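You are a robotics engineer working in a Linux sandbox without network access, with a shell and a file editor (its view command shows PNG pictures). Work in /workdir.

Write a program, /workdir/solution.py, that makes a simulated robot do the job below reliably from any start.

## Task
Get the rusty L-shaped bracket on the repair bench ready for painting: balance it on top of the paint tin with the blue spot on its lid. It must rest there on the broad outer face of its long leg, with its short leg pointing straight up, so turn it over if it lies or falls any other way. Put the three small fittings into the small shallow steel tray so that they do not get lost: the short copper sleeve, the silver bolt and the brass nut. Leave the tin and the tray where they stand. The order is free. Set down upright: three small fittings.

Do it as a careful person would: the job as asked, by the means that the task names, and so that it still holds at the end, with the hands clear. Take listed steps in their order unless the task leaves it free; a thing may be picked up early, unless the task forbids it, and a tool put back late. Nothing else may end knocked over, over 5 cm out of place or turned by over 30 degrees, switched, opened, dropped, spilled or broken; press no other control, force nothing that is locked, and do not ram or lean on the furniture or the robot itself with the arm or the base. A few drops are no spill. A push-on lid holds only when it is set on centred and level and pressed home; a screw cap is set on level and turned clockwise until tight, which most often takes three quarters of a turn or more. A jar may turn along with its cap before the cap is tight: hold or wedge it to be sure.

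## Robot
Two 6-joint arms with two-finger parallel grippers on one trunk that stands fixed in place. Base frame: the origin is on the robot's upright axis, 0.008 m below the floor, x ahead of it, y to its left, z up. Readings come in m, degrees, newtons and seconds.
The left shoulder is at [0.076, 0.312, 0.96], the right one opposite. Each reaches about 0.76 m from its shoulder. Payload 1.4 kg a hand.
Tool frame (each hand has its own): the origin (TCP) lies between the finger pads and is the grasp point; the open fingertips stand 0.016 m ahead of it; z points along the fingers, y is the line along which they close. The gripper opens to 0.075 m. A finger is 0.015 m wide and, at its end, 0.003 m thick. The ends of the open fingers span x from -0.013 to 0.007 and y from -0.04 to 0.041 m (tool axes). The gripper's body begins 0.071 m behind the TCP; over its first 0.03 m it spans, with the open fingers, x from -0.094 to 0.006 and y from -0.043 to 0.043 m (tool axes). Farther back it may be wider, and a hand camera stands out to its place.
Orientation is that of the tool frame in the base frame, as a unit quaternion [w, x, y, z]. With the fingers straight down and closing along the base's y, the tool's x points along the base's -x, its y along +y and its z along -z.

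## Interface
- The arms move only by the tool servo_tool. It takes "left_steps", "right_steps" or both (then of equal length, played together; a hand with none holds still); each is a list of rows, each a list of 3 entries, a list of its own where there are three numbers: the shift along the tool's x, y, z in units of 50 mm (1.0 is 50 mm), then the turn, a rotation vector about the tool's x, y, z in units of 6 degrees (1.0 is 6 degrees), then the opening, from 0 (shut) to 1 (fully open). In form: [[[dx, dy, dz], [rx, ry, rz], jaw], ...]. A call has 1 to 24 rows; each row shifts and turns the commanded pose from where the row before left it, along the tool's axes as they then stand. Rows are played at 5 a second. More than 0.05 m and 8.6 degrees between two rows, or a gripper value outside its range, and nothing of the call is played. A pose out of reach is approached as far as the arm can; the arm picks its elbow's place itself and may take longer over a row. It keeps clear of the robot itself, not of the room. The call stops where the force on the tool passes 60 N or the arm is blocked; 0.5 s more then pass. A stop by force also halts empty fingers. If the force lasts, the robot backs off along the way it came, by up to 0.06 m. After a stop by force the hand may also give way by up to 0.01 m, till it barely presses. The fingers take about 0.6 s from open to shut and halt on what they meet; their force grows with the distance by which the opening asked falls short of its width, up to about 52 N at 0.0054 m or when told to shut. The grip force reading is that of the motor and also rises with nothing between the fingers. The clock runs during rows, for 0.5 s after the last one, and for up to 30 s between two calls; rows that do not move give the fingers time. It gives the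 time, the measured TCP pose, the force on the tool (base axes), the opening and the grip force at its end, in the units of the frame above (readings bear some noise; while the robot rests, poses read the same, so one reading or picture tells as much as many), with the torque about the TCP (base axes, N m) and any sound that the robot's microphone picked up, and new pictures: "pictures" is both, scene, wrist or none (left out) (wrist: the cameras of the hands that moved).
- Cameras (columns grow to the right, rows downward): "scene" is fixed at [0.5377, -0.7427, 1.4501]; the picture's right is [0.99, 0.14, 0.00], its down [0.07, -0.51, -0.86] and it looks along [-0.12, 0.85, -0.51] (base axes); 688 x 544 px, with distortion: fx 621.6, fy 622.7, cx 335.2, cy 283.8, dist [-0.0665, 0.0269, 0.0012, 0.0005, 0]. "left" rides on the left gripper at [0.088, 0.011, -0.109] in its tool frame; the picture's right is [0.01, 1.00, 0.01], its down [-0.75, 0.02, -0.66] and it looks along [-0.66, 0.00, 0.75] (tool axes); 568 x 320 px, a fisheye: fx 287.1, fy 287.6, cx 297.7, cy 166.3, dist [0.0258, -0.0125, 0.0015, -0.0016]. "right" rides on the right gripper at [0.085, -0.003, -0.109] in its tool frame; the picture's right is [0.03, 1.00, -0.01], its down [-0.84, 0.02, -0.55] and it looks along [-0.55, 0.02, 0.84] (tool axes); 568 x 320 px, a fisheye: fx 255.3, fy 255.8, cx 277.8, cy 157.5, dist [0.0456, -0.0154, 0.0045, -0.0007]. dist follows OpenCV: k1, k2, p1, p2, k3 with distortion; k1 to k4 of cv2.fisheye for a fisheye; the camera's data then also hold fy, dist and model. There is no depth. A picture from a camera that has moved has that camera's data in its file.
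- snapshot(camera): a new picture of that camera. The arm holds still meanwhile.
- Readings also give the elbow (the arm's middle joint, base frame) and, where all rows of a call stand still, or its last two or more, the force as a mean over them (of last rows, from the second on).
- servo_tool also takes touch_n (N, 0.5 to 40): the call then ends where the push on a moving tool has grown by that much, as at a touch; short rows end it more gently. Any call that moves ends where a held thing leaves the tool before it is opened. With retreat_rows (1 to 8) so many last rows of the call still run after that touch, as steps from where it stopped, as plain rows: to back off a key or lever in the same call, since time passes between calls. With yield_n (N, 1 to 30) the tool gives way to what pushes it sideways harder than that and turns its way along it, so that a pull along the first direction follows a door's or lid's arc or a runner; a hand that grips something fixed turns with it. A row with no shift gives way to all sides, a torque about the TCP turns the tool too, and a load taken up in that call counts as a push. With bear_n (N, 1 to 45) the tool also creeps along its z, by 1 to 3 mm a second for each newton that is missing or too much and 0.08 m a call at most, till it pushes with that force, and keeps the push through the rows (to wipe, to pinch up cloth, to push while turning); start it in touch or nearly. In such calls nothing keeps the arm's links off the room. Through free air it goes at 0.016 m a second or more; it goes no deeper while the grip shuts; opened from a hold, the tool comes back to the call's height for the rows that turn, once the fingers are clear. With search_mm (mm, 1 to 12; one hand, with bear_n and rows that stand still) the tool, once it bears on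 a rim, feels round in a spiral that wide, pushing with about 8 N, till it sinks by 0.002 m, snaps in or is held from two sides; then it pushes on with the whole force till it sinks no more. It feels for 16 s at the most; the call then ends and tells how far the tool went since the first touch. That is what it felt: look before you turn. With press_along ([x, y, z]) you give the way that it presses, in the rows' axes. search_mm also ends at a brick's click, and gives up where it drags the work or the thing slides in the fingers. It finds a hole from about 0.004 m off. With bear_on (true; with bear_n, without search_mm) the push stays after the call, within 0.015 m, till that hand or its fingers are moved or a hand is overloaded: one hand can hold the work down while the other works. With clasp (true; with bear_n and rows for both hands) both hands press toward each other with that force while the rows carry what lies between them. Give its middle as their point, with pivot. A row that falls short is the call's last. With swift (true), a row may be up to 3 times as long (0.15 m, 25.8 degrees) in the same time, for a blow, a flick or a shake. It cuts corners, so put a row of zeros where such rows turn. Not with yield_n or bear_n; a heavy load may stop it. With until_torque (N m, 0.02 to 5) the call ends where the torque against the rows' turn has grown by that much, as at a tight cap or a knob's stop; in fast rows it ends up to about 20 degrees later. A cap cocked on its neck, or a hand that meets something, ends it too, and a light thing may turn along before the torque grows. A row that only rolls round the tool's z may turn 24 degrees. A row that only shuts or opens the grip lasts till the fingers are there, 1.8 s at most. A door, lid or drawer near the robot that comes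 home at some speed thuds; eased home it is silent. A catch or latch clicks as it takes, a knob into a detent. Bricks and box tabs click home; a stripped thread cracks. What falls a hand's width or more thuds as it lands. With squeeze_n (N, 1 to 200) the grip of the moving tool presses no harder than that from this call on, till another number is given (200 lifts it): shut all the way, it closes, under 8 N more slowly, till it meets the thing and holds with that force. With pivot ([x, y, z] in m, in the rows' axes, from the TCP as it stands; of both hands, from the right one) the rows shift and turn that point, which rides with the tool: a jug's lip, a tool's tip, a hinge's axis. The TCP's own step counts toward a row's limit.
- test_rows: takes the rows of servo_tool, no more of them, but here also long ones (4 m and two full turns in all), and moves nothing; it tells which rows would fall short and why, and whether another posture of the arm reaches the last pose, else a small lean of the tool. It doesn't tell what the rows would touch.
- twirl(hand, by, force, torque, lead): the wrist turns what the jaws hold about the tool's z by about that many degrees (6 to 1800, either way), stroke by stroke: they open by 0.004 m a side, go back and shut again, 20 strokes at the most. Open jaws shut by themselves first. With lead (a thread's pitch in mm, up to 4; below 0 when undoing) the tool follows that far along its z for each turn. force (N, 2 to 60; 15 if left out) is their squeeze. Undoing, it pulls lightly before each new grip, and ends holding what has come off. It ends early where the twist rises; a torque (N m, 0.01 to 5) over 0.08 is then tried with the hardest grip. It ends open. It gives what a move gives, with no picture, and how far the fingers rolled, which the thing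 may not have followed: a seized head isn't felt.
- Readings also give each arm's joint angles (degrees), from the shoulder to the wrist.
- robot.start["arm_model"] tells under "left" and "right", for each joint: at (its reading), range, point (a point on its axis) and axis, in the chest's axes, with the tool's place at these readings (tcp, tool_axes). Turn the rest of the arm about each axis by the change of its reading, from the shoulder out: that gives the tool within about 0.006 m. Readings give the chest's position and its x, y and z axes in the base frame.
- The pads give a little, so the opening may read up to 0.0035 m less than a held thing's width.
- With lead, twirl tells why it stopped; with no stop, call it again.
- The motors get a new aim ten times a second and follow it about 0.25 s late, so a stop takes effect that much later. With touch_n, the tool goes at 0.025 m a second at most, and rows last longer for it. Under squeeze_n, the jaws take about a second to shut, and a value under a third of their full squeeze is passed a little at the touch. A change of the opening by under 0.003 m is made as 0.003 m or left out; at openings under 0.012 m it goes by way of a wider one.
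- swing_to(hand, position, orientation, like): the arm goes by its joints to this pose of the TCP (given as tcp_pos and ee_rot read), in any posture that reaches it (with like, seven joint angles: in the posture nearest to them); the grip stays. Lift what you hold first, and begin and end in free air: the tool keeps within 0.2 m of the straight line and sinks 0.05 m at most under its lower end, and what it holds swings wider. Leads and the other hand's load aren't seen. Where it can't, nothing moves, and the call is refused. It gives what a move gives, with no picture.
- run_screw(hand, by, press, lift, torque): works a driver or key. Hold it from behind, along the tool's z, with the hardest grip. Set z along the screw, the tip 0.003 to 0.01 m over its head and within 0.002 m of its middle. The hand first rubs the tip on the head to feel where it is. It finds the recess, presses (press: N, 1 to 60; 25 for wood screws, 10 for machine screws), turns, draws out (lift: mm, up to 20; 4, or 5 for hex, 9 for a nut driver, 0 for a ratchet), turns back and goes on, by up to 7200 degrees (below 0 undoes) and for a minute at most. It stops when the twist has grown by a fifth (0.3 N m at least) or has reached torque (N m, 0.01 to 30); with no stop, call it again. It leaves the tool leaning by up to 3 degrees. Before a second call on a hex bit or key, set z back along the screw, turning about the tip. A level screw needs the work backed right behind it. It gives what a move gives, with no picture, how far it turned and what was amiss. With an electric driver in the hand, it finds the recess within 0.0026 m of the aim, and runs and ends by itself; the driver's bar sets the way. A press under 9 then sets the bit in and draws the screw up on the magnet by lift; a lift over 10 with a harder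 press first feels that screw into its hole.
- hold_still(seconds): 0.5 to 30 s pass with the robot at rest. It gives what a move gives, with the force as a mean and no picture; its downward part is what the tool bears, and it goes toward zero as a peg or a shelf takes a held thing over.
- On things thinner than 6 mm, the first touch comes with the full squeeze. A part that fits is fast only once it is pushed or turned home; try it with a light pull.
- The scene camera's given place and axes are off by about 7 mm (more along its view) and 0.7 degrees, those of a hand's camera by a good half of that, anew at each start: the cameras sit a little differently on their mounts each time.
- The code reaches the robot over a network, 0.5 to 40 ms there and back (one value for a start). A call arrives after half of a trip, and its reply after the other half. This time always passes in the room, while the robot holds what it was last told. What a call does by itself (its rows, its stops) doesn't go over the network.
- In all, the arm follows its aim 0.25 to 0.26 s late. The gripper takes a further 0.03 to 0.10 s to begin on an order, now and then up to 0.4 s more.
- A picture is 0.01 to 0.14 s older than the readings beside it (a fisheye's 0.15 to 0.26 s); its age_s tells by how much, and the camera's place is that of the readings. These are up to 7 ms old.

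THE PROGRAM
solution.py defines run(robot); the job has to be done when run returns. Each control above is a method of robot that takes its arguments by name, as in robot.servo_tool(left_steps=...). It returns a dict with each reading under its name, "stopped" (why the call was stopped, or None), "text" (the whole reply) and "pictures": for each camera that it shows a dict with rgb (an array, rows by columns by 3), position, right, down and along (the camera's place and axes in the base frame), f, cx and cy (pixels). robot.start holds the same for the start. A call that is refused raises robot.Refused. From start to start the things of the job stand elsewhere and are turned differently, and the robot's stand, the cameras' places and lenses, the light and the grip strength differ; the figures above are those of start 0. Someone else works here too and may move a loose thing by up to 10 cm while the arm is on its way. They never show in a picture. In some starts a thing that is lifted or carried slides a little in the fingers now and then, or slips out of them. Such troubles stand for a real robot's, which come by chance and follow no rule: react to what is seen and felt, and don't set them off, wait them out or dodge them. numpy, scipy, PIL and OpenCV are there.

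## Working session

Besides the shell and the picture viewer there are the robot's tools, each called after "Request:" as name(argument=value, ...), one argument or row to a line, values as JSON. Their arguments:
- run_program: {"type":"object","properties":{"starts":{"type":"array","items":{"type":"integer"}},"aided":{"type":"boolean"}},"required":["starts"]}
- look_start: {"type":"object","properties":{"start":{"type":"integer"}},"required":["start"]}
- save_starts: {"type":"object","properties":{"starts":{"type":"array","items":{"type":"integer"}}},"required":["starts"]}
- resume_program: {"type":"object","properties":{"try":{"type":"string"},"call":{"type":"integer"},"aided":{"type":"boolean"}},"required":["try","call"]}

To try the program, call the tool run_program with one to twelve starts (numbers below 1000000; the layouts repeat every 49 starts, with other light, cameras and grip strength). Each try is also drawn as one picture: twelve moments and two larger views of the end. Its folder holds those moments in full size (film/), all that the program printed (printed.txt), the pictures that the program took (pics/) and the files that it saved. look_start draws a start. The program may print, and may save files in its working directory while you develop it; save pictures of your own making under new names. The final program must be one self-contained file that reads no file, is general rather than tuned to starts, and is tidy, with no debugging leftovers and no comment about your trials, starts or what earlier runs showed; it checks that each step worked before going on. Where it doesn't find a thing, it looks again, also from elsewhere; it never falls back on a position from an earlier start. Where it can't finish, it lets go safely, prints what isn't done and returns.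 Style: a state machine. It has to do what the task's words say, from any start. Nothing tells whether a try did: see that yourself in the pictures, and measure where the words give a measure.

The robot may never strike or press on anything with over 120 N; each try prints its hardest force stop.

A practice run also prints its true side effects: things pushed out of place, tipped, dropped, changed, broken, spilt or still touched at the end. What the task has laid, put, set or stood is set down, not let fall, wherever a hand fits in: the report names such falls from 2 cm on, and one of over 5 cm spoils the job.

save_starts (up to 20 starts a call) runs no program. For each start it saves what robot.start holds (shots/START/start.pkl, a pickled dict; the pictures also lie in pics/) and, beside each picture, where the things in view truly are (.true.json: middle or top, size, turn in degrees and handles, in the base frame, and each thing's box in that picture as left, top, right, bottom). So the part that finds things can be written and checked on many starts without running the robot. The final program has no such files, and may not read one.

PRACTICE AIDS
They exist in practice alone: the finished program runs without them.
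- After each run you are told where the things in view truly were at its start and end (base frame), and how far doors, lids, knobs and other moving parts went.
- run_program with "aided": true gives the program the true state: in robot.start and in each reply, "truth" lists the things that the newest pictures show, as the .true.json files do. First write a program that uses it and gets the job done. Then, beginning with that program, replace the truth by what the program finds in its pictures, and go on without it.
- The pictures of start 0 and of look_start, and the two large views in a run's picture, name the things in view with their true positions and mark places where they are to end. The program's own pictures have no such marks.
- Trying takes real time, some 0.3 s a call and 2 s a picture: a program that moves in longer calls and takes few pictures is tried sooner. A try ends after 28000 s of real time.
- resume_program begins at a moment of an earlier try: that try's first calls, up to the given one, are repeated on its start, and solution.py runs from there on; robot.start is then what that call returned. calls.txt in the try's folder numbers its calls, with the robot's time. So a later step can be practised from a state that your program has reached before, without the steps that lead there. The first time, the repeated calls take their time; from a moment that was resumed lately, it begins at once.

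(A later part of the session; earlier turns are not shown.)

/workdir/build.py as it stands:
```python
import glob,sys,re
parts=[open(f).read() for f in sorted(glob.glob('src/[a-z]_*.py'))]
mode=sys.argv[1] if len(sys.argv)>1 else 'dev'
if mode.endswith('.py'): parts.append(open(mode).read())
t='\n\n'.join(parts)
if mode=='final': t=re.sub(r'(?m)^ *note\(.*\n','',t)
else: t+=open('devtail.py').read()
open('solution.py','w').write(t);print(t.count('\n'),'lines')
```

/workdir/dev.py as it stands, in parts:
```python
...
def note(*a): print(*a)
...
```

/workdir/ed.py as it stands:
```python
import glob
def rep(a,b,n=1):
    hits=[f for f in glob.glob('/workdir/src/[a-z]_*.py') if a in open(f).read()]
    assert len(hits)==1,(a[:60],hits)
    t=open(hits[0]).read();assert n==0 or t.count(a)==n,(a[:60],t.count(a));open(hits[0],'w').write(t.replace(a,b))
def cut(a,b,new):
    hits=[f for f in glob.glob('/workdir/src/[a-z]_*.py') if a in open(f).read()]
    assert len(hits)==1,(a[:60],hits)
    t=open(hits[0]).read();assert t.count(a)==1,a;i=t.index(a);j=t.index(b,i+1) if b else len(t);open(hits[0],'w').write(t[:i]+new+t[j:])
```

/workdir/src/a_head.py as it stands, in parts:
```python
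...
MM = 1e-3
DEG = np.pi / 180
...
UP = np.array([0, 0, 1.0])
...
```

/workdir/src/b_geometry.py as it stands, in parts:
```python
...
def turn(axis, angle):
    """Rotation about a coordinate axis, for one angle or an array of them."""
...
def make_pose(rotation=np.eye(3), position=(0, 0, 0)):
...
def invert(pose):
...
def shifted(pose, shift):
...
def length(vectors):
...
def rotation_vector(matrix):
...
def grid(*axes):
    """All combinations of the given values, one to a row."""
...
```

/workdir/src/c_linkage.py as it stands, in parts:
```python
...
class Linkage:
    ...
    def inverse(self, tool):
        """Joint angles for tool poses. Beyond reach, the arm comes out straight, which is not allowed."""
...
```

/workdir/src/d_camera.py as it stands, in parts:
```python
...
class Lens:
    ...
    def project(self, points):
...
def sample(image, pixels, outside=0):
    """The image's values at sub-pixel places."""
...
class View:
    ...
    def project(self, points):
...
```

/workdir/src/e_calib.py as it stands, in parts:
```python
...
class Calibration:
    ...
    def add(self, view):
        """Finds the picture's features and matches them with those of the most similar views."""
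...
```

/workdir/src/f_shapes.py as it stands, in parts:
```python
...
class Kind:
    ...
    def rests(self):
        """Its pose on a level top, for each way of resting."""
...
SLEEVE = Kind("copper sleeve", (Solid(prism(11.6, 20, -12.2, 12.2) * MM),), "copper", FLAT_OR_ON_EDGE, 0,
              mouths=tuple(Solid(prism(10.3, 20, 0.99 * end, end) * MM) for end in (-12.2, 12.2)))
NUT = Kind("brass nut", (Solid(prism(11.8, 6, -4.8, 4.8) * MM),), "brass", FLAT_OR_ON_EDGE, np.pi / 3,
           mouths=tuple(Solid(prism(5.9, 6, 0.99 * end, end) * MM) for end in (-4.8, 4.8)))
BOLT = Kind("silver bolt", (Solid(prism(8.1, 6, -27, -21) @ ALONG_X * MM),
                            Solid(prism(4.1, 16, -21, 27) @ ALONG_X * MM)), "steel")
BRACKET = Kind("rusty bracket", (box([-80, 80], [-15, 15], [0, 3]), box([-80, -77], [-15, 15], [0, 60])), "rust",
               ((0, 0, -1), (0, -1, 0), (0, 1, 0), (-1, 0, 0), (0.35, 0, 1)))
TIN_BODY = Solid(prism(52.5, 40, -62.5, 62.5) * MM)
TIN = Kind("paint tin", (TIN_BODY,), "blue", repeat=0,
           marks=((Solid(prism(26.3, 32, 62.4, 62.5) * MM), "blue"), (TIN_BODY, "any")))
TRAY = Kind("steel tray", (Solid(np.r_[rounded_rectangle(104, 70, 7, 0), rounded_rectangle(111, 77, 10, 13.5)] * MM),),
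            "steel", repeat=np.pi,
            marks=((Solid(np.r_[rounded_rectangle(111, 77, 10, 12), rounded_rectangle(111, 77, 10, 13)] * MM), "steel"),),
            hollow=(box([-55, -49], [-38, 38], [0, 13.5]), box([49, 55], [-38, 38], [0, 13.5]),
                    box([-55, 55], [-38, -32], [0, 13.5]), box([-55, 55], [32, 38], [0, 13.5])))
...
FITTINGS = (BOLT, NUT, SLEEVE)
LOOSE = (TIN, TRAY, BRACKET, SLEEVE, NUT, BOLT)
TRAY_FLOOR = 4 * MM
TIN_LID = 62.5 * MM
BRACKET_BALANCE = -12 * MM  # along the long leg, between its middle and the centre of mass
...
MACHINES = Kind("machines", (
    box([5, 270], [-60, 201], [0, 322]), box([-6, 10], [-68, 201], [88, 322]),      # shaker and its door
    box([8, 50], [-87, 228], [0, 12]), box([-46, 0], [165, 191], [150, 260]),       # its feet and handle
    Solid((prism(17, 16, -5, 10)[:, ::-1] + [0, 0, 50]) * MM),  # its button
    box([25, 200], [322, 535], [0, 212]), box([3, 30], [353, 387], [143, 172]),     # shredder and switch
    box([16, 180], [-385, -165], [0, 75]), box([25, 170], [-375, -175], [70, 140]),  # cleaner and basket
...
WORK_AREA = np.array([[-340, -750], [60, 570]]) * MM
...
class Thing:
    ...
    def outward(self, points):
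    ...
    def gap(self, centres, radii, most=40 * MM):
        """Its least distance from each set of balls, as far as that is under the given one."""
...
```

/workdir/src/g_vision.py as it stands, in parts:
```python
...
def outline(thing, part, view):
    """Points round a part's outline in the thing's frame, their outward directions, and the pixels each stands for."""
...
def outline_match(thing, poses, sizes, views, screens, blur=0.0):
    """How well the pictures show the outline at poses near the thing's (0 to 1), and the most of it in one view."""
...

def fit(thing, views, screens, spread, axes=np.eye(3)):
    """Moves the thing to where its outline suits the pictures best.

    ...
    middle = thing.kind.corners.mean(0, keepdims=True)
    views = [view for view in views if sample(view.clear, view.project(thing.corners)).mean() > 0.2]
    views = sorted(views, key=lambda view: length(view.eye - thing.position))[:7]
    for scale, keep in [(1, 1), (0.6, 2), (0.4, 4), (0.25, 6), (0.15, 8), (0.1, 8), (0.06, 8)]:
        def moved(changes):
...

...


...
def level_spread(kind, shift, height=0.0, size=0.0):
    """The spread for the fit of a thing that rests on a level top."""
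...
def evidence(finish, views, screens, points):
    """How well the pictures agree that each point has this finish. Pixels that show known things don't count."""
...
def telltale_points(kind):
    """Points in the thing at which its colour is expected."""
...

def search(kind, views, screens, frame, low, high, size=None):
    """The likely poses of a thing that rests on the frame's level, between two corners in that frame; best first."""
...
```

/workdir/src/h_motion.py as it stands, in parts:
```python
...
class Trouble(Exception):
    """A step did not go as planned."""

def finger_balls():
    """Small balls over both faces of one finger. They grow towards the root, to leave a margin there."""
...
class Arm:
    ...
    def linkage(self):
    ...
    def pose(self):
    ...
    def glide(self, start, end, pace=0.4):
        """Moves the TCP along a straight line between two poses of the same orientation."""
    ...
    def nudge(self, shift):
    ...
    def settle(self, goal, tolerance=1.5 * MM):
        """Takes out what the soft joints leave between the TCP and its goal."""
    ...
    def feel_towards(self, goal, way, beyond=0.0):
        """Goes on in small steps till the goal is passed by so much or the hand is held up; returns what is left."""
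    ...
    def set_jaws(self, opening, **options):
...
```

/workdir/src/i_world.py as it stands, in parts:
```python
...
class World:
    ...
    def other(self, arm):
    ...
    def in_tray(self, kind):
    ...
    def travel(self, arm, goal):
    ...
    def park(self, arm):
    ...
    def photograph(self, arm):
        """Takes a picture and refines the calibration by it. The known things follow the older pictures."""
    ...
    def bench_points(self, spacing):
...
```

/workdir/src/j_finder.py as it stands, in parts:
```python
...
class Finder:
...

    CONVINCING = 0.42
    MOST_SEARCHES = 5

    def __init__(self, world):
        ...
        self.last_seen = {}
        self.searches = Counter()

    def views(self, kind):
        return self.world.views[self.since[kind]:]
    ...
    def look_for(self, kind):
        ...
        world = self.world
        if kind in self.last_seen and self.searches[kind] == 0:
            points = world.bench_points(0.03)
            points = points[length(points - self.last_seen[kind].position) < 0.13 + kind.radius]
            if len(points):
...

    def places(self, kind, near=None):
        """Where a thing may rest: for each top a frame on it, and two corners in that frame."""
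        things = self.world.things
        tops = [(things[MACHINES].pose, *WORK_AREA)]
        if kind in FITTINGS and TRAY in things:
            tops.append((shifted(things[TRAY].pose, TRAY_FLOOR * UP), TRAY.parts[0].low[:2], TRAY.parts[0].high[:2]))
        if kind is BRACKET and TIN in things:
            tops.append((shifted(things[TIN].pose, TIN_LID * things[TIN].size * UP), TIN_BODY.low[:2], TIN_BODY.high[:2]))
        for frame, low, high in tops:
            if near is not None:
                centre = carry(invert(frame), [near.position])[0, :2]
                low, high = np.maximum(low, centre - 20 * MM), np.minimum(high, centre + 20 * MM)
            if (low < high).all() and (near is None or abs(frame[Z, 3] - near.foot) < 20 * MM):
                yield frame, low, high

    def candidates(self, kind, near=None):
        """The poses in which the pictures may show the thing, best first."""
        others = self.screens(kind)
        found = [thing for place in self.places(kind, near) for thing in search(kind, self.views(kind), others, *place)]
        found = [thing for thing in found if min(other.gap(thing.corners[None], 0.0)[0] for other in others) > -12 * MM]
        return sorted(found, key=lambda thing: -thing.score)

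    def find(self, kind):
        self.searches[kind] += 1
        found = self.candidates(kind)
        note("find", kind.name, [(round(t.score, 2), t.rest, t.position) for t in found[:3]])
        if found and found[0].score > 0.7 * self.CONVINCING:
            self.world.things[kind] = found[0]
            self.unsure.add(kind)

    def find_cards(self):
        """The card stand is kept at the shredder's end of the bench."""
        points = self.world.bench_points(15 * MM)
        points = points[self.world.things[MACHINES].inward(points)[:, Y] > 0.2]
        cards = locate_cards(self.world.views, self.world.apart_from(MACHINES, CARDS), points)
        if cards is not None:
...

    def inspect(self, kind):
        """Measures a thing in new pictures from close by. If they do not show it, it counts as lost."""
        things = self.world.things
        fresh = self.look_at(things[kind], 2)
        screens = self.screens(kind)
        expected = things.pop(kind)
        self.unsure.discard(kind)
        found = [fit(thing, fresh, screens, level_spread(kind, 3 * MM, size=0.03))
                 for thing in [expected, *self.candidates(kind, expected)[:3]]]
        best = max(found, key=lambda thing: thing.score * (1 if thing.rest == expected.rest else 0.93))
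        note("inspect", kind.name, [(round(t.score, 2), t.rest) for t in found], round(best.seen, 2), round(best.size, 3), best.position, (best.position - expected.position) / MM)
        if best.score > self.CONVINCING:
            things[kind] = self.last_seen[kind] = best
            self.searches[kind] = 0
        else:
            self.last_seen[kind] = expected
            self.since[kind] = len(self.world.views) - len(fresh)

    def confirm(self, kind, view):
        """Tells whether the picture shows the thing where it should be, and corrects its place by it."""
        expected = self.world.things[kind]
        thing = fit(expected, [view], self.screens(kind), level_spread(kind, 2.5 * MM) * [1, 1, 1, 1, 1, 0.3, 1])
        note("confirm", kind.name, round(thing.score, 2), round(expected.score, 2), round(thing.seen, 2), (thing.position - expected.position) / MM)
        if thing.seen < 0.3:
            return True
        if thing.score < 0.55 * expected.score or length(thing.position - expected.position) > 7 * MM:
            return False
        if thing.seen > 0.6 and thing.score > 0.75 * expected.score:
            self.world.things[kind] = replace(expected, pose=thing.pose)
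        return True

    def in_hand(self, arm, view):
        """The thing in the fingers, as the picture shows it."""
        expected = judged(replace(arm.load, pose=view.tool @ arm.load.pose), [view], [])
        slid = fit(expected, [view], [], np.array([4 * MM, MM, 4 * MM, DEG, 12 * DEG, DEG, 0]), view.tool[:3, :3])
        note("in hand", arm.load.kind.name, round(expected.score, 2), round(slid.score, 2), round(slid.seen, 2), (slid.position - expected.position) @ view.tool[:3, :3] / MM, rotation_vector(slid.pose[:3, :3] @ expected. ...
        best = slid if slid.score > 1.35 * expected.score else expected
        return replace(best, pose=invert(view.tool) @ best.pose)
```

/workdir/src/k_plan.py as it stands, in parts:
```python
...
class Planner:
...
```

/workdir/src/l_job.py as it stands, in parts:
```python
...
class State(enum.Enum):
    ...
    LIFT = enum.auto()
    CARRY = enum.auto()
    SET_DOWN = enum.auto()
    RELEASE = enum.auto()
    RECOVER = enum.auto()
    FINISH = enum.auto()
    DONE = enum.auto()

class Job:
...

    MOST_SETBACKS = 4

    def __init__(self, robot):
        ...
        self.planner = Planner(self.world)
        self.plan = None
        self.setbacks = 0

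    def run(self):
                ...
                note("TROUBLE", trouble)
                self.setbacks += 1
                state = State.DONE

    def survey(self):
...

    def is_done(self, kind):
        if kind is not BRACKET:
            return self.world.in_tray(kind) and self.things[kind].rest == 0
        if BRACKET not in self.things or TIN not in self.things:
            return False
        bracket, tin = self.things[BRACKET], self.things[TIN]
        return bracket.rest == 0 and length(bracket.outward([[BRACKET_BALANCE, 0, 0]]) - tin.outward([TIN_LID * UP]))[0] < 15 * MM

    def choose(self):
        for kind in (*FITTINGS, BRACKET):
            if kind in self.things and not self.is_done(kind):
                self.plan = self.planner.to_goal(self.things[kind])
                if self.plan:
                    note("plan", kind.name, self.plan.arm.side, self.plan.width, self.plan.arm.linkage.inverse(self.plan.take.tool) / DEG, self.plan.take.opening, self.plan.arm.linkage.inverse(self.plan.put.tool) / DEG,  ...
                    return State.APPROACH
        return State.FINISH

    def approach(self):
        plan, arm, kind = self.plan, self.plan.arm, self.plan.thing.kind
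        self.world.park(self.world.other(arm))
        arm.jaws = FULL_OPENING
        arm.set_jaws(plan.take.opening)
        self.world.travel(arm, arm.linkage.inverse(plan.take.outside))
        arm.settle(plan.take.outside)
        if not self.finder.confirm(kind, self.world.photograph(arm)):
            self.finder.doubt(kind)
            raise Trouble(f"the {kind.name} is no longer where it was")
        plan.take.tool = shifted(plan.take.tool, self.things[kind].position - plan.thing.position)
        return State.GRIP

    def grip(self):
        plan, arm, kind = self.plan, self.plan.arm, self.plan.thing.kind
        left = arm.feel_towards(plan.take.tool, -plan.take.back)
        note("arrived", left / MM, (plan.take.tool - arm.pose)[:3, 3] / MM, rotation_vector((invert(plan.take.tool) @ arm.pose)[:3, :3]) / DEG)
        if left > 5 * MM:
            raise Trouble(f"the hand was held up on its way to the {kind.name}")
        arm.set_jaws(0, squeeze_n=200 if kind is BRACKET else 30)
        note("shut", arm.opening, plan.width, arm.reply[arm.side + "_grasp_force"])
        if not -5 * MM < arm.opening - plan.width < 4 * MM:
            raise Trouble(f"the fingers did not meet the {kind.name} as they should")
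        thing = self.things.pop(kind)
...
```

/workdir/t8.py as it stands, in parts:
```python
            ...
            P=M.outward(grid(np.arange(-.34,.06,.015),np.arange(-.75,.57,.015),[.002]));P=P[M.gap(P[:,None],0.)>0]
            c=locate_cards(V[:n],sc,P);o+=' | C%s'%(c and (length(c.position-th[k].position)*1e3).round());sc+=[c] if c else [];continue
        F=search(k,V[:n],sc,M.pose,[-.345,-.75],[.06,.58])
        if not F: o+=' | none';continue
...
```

```bash
cd /workdir && cat > /tmp/e.py <<'E'
from ed import *
cut('def search(kind','','''def resting(kind, rest, size=1.0):
    return make_pose(kind.rests[rest][:3, :3], kind.rests[rest][:3, 3] * size)


def colour_merits(kind, rest, views, screens, frame, xs, ys, yaws):
    """How well the colours suit the thing at each turn and each place of a grid in the frame."""
    cell = xs[1] - xs[0]
    border = int(kind.radius / cell) + 1
    wide = [values[0] + cell * np.arange(-border, len(values) + border) for values in (xs, ys)]
    points = carry(kind.rests[rest], telltale_points(kind))
    levels = np.linspace(points[:, Z].min(), points[:, Z].max(), 2 * int(np.ptp(points[:, Z]) / (18 * MM)) + 3)[1::2]
    volume = evidence(kind.finish, views, [] if kind is TIN else screens, carry(frame, grid(*wide, levels)))
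    volume = volume.reshape(len(wide[X]), len(wide[Y]), -1).transpose(2, 0, 1).astype(np.float32, order="C")
    around = int(max(30 * MM, kind.radius) / cell)
    volume -= 0.7 * ndimage.uniform_filter(volume, (1, around, around))
    windows = np.lib.stride_tricks.sliding_window_view(volume, (len(xs), len(ys)), (1, 2))
    level = np.abs(points[:, Z, None] - levels).argmin(1)
    offsets = (carry(make_pose(turn(Z, yaws)), points) / cell).round().astype(int) + border
    return np.array([sum(windows[k, i, j] for k, (i, j, _) in zip(level, cells)) for cells in offsets]) / len(points)


def edge_merits(kind, rest, views, screens, frame, xs, ys, yaws):
    """The same by the outline. That is slower, but works on a top that mirrors all colours."""
    shifts = grid(xs, ys, [0]) @ frame[:3, :3].T
    things = [Thing(kind, frame @ make_pose(turn(Z, yaw)) @ kind.rests[rest]) for yaw in yaws]
    middles = [replace(thing, pose=shifted(thing.pose, shifts.mean(0))) for thing in things]
    views = nearest_views(middles[0], views, 3)
    merits = [outline_match(middle, shifted(thing.pose, shifts), np.ones(len(shifts)), views, [], xs[1] - xs[0])[0]
              * fits_among(thing, shifted(thing.pose, shifts), screens) for thing, middle in zip(things, middles)]
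    return np.reshape(merits, (len(yaws), len(xs), len(ys)))


def fits_among(thing, poses, others):
    """Whether there is room for the thing at each pose."""
    skin = carry(poses, thing.kind.skin * thing.size)
    return np.all([other.gap(skin, 0.0, MM) > (-12 if other.kind is MACHINES else -2) * MM for other in others], 0)


def search(kind, views, screens, merits, frame, low, high):
    """The likely poses of a thing that rests on the frame's level, between two corners in that frame."""
    cell = max(2.5 * MM, kind.radius / 25)
    span = int(kind.radius / 2 / cell)
    xs, ys = (np.arange(low[k], high[k] + 1.5 * cell, cell) for k in (X, Y))
    for rest in range(len(kind.rests)):
        repeat = kind.repeat if rest == 0 else 2 * np.pi
        yaws = np.arange(0, max(repeat, DEG), 2 * cell / kind.radius)
        merit = merits(kind, rest, views, screens, frame, xs, ys, yaws)
        for rank in range(4 if rest == 0 else 2):
            k, i, j = np.unravel_index(merit.argmax(), merit.shape)
            if merit[k, i, j] < 0.06:
                break
            alike = (np.cos(yaws - yaws[k]) > 0.7) | (repeat <= np.pi)
            merit[alike, max(i - span, 0):i + span + 1, max(j - span, 0):j + span + 1] = -1
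            for yaw in yaws[k] + np.array([0, np.pi] if rank == 0 and kind.repeat > np.pi else [0]):
                guess = Thing(kind, frame @ make_pose(turn(Z, yaw), [xs[i], ys[j], 0]) @ kind.rests[rest])
                yield fit(guess, views, screens, level_spread(kind, 1.5 * cell, size=0.04))
''')
cut('def resting(','def colour_merits','')
rep('''    views = [view for view in views if sample(view.clear, view.project(thing.corners)).mean() > 0.2]
    views = sorted(views, key=lambda view: length(view.eye - thing.position))[:7]
''','''    views = nearest_views(thing, views, 6)
''')
rep('def fit(thing,','''def nearest_views(thing, views, count):
    views = [view for view in views if sample(view.clear, view.project(thing.outward(thing.kind.skin))).mean() > 0.15]
    return sorted(views, key=lambda view: length(view.eye - thing.position))[:count]


def fit(thing,''')
rep("    CONVINCING = 0.42\n","    CONVINCING = {TIN: 0.45, TRAY: 0.5, BRACKET: 0.5, SLEEVE: 0.45, NUT: 0.42, BOLT: 0.3}\n")
rep("        self.searches = Counter()\n","        self.searches = Counter()\n        self.alarms = {}                        # where each thing was when a picture last failed to show it\n")
rep("length(points - self.last_seen[kind].position) < 0.13","length((points - self.last_seen[kind].position)[:, :2]) < 0.13")
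cut('    def places(self','    def find_cards','''    def places(self, kind, near=None):
        """Where a thing may rest. For each top: how to search it, a frame on it, and two corners in that frame."""
        things = self.world.things
        tops = [(colour_merits, things[MACHINES].pose, *WORK_AREA)]
        if kind in FITTINGS and TRAY in things:
            inside = TRAY.parts[0].high[:2] - 12 * MM
            tops.append((edge_merits, shifted(things[TRAY].pose, TRAY_FLOOR * UP), -inside, inside))
        if kind is BRACKET and TIN in things:
            inside = TIN_BODY.high[:2] + 20 * MM
            tops.append((colour_merits, shifted(things[TIN].pose, TIN_LID * things[TIN].size * UP), -inside, inside))
        for merits, frame, low, high in tops:
            if near is not None:
                centre = carry(invert(frame), [near.position])[0, :2]
                low, high = np.maximum(low, centre - 20 * MM), np.minimum(high, centre + 20 * MM)
            if (low < high).all() and (near is None or abs(frame[Z, 3] - near.foot) < 20 * MM):
                yield merits, frame, low, high

    def ranked(self, things):
        """Those poses of a thing for which there is room, the likeliest first."""
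        possible = [thing for thing in things if fits_among(thing, thing.pose[None], self.screens(thing.kind))[0]]
        return sorted(possible, key=lambda thing: -thing.score * (0.93 if thing.rest else 1))

    def candidates(self, kind, near=None):
        return self.ranked(thing for place in self.places(kind, near)
                           for thing in search(kind, self.views(kind), self.screens(kind), *place))

    def find(self, kind):
        self.searches[kind] += 1
        found = self.candidates(kind)
        note("find", kind.name, [(round(t.score, 2), t.rest, t.position) for t in found[:3]])
        if found and found[0].score > 0.6 * self.CONVINCING[kind]:
            self.world.things[kind] = found[0]
            self.unsure.add(kind)

''')
cut('    def inspect(self, kind):\n        """Measures','','''    def inspect(self, kind):
        """Measures a thing in new pictures from close by. If they do not show it, it counts as lost."""
        things = self.world.things
        fresh = self.look_at(things[kind], 2)
        expected = things.pop(kind)
        self.unsure.discard(kind)
        found = self.ranked(fit(thing, fresh, self.screens(kind), level_spread(kind, 3 * MM, size=0.03))
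                            for thing in [expected, *self.candidates(kind, expected)[:3]])
        note("inspect", kind.name, [(round(t.score, 2), t.rest) for t in found], [(round(t.seen, 2), round(t.size, 3), t.position, (t.position - expected.position) / MM) for t in found[:1]])
        if found and found[0].score > self.CONVINCING[kind]:
            things[kind] = self.last_seen[kind] = found[0]
            self.searches[kind] = 0
        elif self.searches[kind] == 0:
            self.last_seen[kind] = expected
            self.since[kind] = len(self.world.views) - len(fresh)
        elif expected.score > self.CONVINCING[kind]:
            self.since[kind] = len(self.world.views) - len(fresh)

    def lose(self, thing):
        """The thing has left the hand; it should lie somewhere below."""
        self.world.things.pop(thing.kind, None)
        self.last_seen[thing.kind] = thing
        self.since[thing.kind] = len(self.world.views)

    def confirm(self, kind, view):
        """Tells whether the picture agrees with the thing's place, and refines that place by it."""
        expected = self.world.things[kind]
        thing = fit(expected, [view], self.screens(kind), level_spread(kind, 2.5 * MM) * [1, 1, 1, 1, 1, 0.3, 1])
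        note("confirm", kind.name, round(thing.score, 2), round(expected.score, 2), round(thing.seen, 2), (thing.position - expected.position) / MM)
        if thing.seen < 0.4:
            return True
        if thing.score < 0.85 * self.CONVINCING[kind] or length(thing.position - expected.position) > 7 * MM:
            looked_into = kind in self.alarms and length(self.alarms[kind] - expected.position) < 5 * MM
            self.alarms[kind] = expected.position
            return looked_into
        if thing.seen > 0.7 and thing.score > self.CONVINCING[kind] and length(view.eye - thing.position) < 0.25:
            self.world.things[kind] = replace(expected, pose=shifted(expected.pose, 0.7 * (thing.position - expected.position)))
        return True

    def review(self, view, place):
        """Checks the things round a place in the newest picture; returns those that seem to have moved."""
        near = [kind for kind in LOOSE if kind in self.world.things and length(self.world.things[kind].position - place) < 0.16]
        moved = [kind for kind in near if not self.confirm(kind, view)]
        for kind in moved:
            self.doubt(kind)
        return moved

    def in_hand(self, arm, view):
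        """The thing in the fingers, as the picture shows it."""
        spread = np.array([4 * MM, MM, 4 * MM, DEG, 12 * DEG, DEG, 0])
        expected = replace(arm.load, pose=view.tool @ arm.load.pose)
        steady, slid = (fit(expected, [view], [], share * spread, view.tool[:3, :3]) for share in (0.15, 1.2))
        note("in hand", arm.load.kind.name, round(steady.score, 2), round(slid.score, 2), round(slid.seen, 2), (slid.position - expected.position) @ view.tool[:3, :3] / MM, rotation_vector(slid.pose[:3, :3] @ expected.pose[:3, :3].T) @ view.tool[:3, :3] / DEG)
        if slid.score > steady.score + 0.15:
            return replace(slid, pose=invert(view.tool) @ slid.pose)
        return replace(steady, pose=arm.load.pose)
''')
rep('''            self.searches[kind] = 0
        elif self.searches[kind] == 0:
            self.last_seen[kind] = expected
            self.since[kind] = len(self.world.views) - len(fresh)
        elif expected.score > self.CONVINCING[kind]:
            self.since[kind] = len(self.world.views) - len(fresh)
''','''            self.searches[kind] = 0
        elif expected.score > self.CONVINCING[kind]:
            self.lose(expected)
            self.since[kind] -= len(fresh)
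''')
rep('"""The thing has left the hand; it should lie somewhere below."""','"""The thing is gone from this pose, but is likely to lie nearby."""')
rep("things[kind] = self.last_seen[kind] = found[0]","things[kind] = found[0]")
rep('''        if kind in self.last_seen and self.searches[kind] == 0:
            points = world.bench_points(0.03)
            points = points[length((points - self.last_seen[kind].position)[:, :2])''','''        if kind in self.last_seen:
            points = world.bench_points(0.03)
            points = points[length((points - self.last_seen.pop(kind).position)[:, :2])''')
t=open('src/l_job.py').read()
t=t[:t.index("    def is_done")]+'''    def is_done(self, kind):
        if kind is not BRACKET:
            return self.world.in_tray(kind) and self.things[kind].rest == 0
        if BRACKET not in self.things or TIN not in self.things:
            return False
        bracket, tin = self.things[BRACKET], self.things[TIN]
        off_centre = length(bracket.outward([[BRACKET_BALANCE, 0, 0]]) - tin.outward([TIN_LID * UP]))[0]
        return bracket.rest == 0 and off_centre < 30 * MM

    def undone(self):
        return [kind for kind in (*FITTINGS, BRACKET) if not self.is_done(kind)]

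    def choose(self):
        waiting = [self.things[kind] for kind in self.undone()
                   if kind in self.things and GOAL[kind] in self.things and self.tries[kind] < self.MOST_TRIES]
        self.plan = self.planner.next_transfer(waiting)
        if self.plan is None:
            return State.FINISH if self.checked else State.CHECK
        note("plan", self.plan.thing.kind.name, self.plan.thing.rest, "drag" if self.plan.dragged else self.plan.support.kind.name, self.plan.arm.side, round(self.plan.cost, 1), "w", round(self.plan.width / MM), [((self.plan.arm.linkage.inverse(v.tool) / DEG).round(), round(v.opening / MM), round(v.tool[Z, Y], 2)) for v in (self.plan.take, self.plan.put)])
        self.tries[self.plan.thing.kind] += 1
        self.checked = False
        self.replans = 0
        return State.APPROACH

    def look_from(self, visit):
        """Brings the hand in front of a place, and checks in a picture that nothing there has moved."""
        arm = self.plan.arm
        self.world.travel(arm, arm.linkage.inverse(visit.outside))
        arm.settle(visit.outside)
        view = self.world.photograph(arm)
        if arm.load is not None:
            self.check_load(view)
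        moved = self.finder.review(view, visit.tool[:3, 3])
        if moved:
            raise Trouble(f"the {moved[0].name} is not where it was")

    def approach(self):
        plan = self.plan
        self.world.park(self.world.other(plan.arm))
        plan.arm.set_jaws(plan.take.opening)
        self.look_from(plan.take)
        thing = self.things[plan.thing.kind]
        plan.take.tool, plan.thing = shifted(plan.take.tool, thing.position - plan.thing.position), thing
        return State.GRIP

    def grip(self):
        plan, arm, take, kind = self.plan, self.plan.arm, self.plan.take, self.plan.thing.kind
        self.visit = take
        self.finder.doubt(kind)
        slant = abs(take.tool[Z, Y])
        short = arm.feel_towards(shifted(take.tool, slant * (take.opening - plan.width) / 2 * UP), -take.back)
        if slant > 0.1 and short < 5 * MM:
            arm.set_jaws(plan.width + 5 * MM)
            short = arm.feel_towards(take.tool, -UP, beyond=2 * MM) - 2 * MM
        note("arrived", round(short / MM, 1), (take.tool - arm.pose)[:3, 3] / MM, rotation_vector((invert(take.tool) @ arm.pose)[:3, :3]) / DEG)
        if short > 5 * MM:
            raise Trouble(f"the hand was held up on its way to the {kind.name}")
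        arm.set_jaws(0, squeeze_n=200 if kind is BRACKET else 35)
        note("shut", arm.opening, round(plan.width, 4), arm.reply[arm.side + "_grasp_force"])
        if not self.fingers_hold():
            raise Trouble(f"the fingers did not meet the {kind.name} as they should")
        miss = (invert(take.tool) @ arm.pose)[:3, 3] * [1, 0, 1]
        arm.load = replace(plan.thing, pose=shifted(invert(take.tool) @ plan.thing.pose, -miss))
        del self.things[kind]
        self.finder.unsure.discard(kind)
        return State.DRAG if plan.dragged else State.LIFT

    def fingers_hold(self):
        opening, width = self.plan.arm.opening, self.plan.width
        return (min(width - 4 * MM, 3 * MM) if self.plan.dragged else 0.9 * width - 4 * MM) < opening < 1.1 * width + 3 * MM

    def check_load(self, view):
        arm = self.plan.arm
        arm.load = self.finder.in_hand(arm, view)
        too_thin_to_feel = self.plan.width < 5 * MM
        if not self.fingers_hold() or too_thin_to_feel and arm.load.seen > 0.2 and arm.load.score < 0.25:
            raise Slipped(f"the {arm.load.kind.name} is not in the fingers")

    def drag(self):
        plan, arm = self.plan, self.plan.arm
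        plan.put.tool = shifted(plan.take.tool, (plan.put.tool - plan.take.tool)[:3, 3] * [1, 1, 0])
        self.visit = plan.put
        arm.glide(plan.take.tool, plan.put.tool, pace=0.15)
        arm.feel_towards(plan.put.tool, -UP, beyond=2 * MM)
        return State.RELEASE

    def lift(self):
        self.draw_back()
        self.check_load(self.world.photograph(self.plan.arm))
        return State.CARRY

    def draw_back(self):
        visit, self.visit = self.visit, None
        if visit is not None:
            self.plan.arm.glide(shifted(visit.tool, (self.plan.arm.pose - visit.tool)[:3, 3]), visit.outside)

    def carry(self):
        plan = self.plan
        self.look_from(plan.put)
        support = self.things[plan.support.kind]
        plan.placed = replace(plan.placed, pose=shifted(plan.placed.pose, support.position - plan.support.position))
        plan.support = support
        arriving = replace(plan.placed, pose=plan.put.tool @ plan.arm.load.pose)
        if length(arriving.corners - plan.placed.corners).max() > 6 * MM and self.replans < self.MOST_REPLANS:
            return State.REPLAN
        plan.put.tool = shifted(plan.put.tool, plan.placed.position - arriving.position)
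        return State.SET_DOWN

    def replan(self):
        """Finds a new place for the thing as it now lies in the fingers: its goal, else the bench, else where it was."""
        plan, arm = self.plan, self.plan.arm
        held = replace(arm.load, pose=arm.pose @ arm.load.pose)
        grip = {arm: (arm.pose[None], np.array([plan.width]), np.zeros(1))}
        self.replans += 1
        new = None
        if not self.finder.unsure:
            new = self.planner.best_to_goal(held, grip) if self.replans < self.MOST_REPLANS - 1 else None
            for rest in range(len(held.kind.rests)):
                new = new or next(self.planner.to_bench(held, [rest], arm.linkage.base, grip), None)
        if new is None:
            plan.put, plan.placed, plan.support = copy.copy(plan.take), plan.thing, self.things[MACHINES]
        else:
            plan.put, plan.placed, plan.support = new.put, new.placed, new.support
        note("replan", new is not None, plan.support.kind.name, plan.placed.rest)
        return State.CARRY

    def set_down(self):
        arm, put = self.plan.arm, self.plan.put
        self.visit = put
        short = arm.feel_towards(shifted(put.tool, 4 * MM * UP), -put.back)
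        if short < 5 * MM:
            short = arm.feel_towards(put.tool, -UP, beyond=10 * MM)
        note("down", round(short / MM, 1), (put.tool - arm.pose)[:3, 3] / MM, arm.reply[arm.side + "_ft_force"])
        if short > 6 * MM and self.replans < self.MOST_REPLANS:
            raise Trouble(f"the {arm.load.kind.name} met something on its way down")
        arm.nudge(5 * MM * UP)
        return State.RELEASE

    def release(self):
        plan, arm = self.plan, self.plan.arm
        arm.load, self.things[plan.placed.kind] = None, plan.placed
        self.finder.doubt(plan.placed.kind)
        self.open_and_draw_back()
        self.finder.inspect(plan.placed.kind)
        self.finder.review(self.world.views[-1], plan.placed.position)
        return State.INSPECT

    def open_and_draw_back(self):
        if self.visit is not None:
            self.plan.arm.set_jaws(self.visit.opening)
            self.draw_back()

    def recover(self):
        """Backs the hand away. With a thing in it, a new place is sought; without, things are looked at again."""
        if self.setbacks > self.MOST_SETBACKS or MACHINES not in self.things:
            return State.FINISH
        if self.plan is not None and self.plan.arm.load is not None:
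            arm = self.plan.arm
            if self.fingers_hold() and not isinstance(self.trouble, Slipped):
                self.draw_back()
                return State.REPLAN
            self.finder.lose(replace(arm.load, pose=arm.pose @ arm.load.pose))
            arm.load = None
        self.open_and_draw_back()
        return State.INSPECT

    def check(self):
        """A last look at the tray and at the tin."""
        self.checked = True
        for kind in (TIN, TRAY):
            for view in self.finder.look_at(self.things[kind], 1) if kind in self.things else ():
                self.finder.review(view, self.things[kind].position)
        return State.INSPECT

    def finish(self):
        for arm in self.world.arms:
            self.world.park(arm)
        print("not done:", [kind.name for kind in self.undone()])
        return State.DONE


def run(robot):
    Job(robot).run()
'''
t=t.replace('''    CARRY = enum.auto()
''','''    CARRY = enum.auto()
    REPLAN = enum.auto()
''').replace('''    FINISH = enum.auto()
''','''    CHECK = enum.auto()
    FINISH = enum.auto()
''').replace("    MOST_SETBACKS = 4\n","    MOST_SETBACKS = 6\n    MOST_TRIES = 6\n    MOST_REPLANS = 4\n").replace('''        self.plan = None
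        self.setbacks = 0
''','''        self.plan = None        # the transfer under way
        self.visit = None       # set while the hand is down among the things
        self.trouble = None
        self.checked = False
        self.tries = Counter()
        self.setbacks = self.replans = 0
''').replace('''                self.setbacks += 1
                state = State.DONE
''','''                self.trouble = trouble
                self.setbacks += 1
                state = State.DONE if state is State.FINISH else State.RECOVER
''')
open('src/l_job.py','w').write(t)
rep('def finger_balls():','''class Slipped(Trouble):
    """A thing has left the fingers."""


def finger_balls():''')
rep("TRAY_FLOOR = 4 * MM\n","GOAL = {BRACKET: TIN, **dict.fromkeys(FITTINGS, TRAY)}\nTRAY_FLOOR = 4 * MM\n")
E
PYTHONPATH=. python /tmp/e.py; python build.py dev; sed -i 's/F=search(k,V\[:n\],sc,M.pose,\[-.345,-.75\],\[.06,.58\])/F=sorted(search(k,V[:n],sc,colour_merits,M.pose,*WORK_AREA),key=lambda t:-t.score)/; s/c=locate_cards(V\[:n\],sc,P)/c=locate_cards(V[:n],sc[1:],P[M.inward(P)[:,1]>.2])/; s/;sc+=\[c\] if c else \[\]//' t8.py; python t8.py 0 & python t8.py 1; wait
```

```text
1997 lines
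1 20s  | 0.74/0.05 e1 y0 | C7.0 | 0.63/0.22 e2 y0 | 0.88/0.68 e2 y-0 | 0.88/0.45 e1 y0 | 0.78/0.45 e1 y-28 | 0.67/0.54 e2 y1
6 15s  | 0.69/0.15 e2 y0 | C15.0 | 0.72/0.38 e1 y-1 | 0.85/0.62 e2 y-0 | 0.90/0.58 e1 y0 | 0.79/0.41 e1 y28 | 0.70/0.59 e1 y-4
14 22s  | 0.74/0.11 e1 y0 | C15.0 | 0.74/0.36 e1 y-0 | 0.87/0.55 e1 y-0 | 0.76/0.39 e1 y0 | 0.82/0.44 e2 y-29 | 0.68/0.58 e1 y-2
27 22s  | 0.74/0.04 e3 y0 | C28.0 | 0.78/0.31 e6 y0 | 0.87/0.58 e1 y-0 | 0.88/0.49 e6 y0 | 0.75/0.37 e4 y-29 | 0.71/0.57 e7 y0
0 19s  | 0.68/0.11 e3 y0 | C18.0 | 0.78/0.31 e0 y0 | 0.89/0.73 e2 y0 | 0.83/0.43 e1 y0 | 0.79/0.38 e2 y29 | 0.58/0.50 e1 y3
3 17s  | 0.78/0.09 e5 y0 | C54.0 | 0.77/0.34 e3 y0 | 0.82/0.64 e4 y-1 | 0.89/0.59 e2 y0 | 0.82/0.50 e3 y-30 | 0.70/0.56 e2 y-4
8 11s  | 0.63/0.12 e3 y0 | C17.0 | 0.74/0.42 e0 y-1 | 0.46/0.45 e103 y92 | 0.74/0.56 e3 y0 | 0.82/0.42 e3 y30 | 0.69/0.58 e3 y-3
19 20s  | 0.74/0.09 e2 y0 | C21.0 | 0.70/0.18 e1 y0 | 0.90/0.61 e2 y-1 | 0.83/0.62 e1 y0 | 0.77/0.40 e1 y-26 | 0.38/0.36 e1 y2
40 19s  | 0.75/0.08 e1 y0 | C31.0 | 0.78/0.11 e2 y0 | 0.87/0.46 e0 y0 | 0.70/0.42 e3 y0 | 0.78/0.44 e2 y-30 | 0.71/0.60 e4 y4
```

```bash
cd /workdir && wc -l src/*
```

```text
    27 src/a_head.py
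    87 src/b_geometry.py
    66 src/c_linkage.py
   148 src/d_camera.py
   156 src/e_calib.py
   148 src/f_shapes.py
   248 src/g_vision.py
   169 src/h_motion.py
   159 src/i_world.py
   174 src/j_finder.py
   300 src/k_plan.py
   271 src/l_job.py
  1953 total
```

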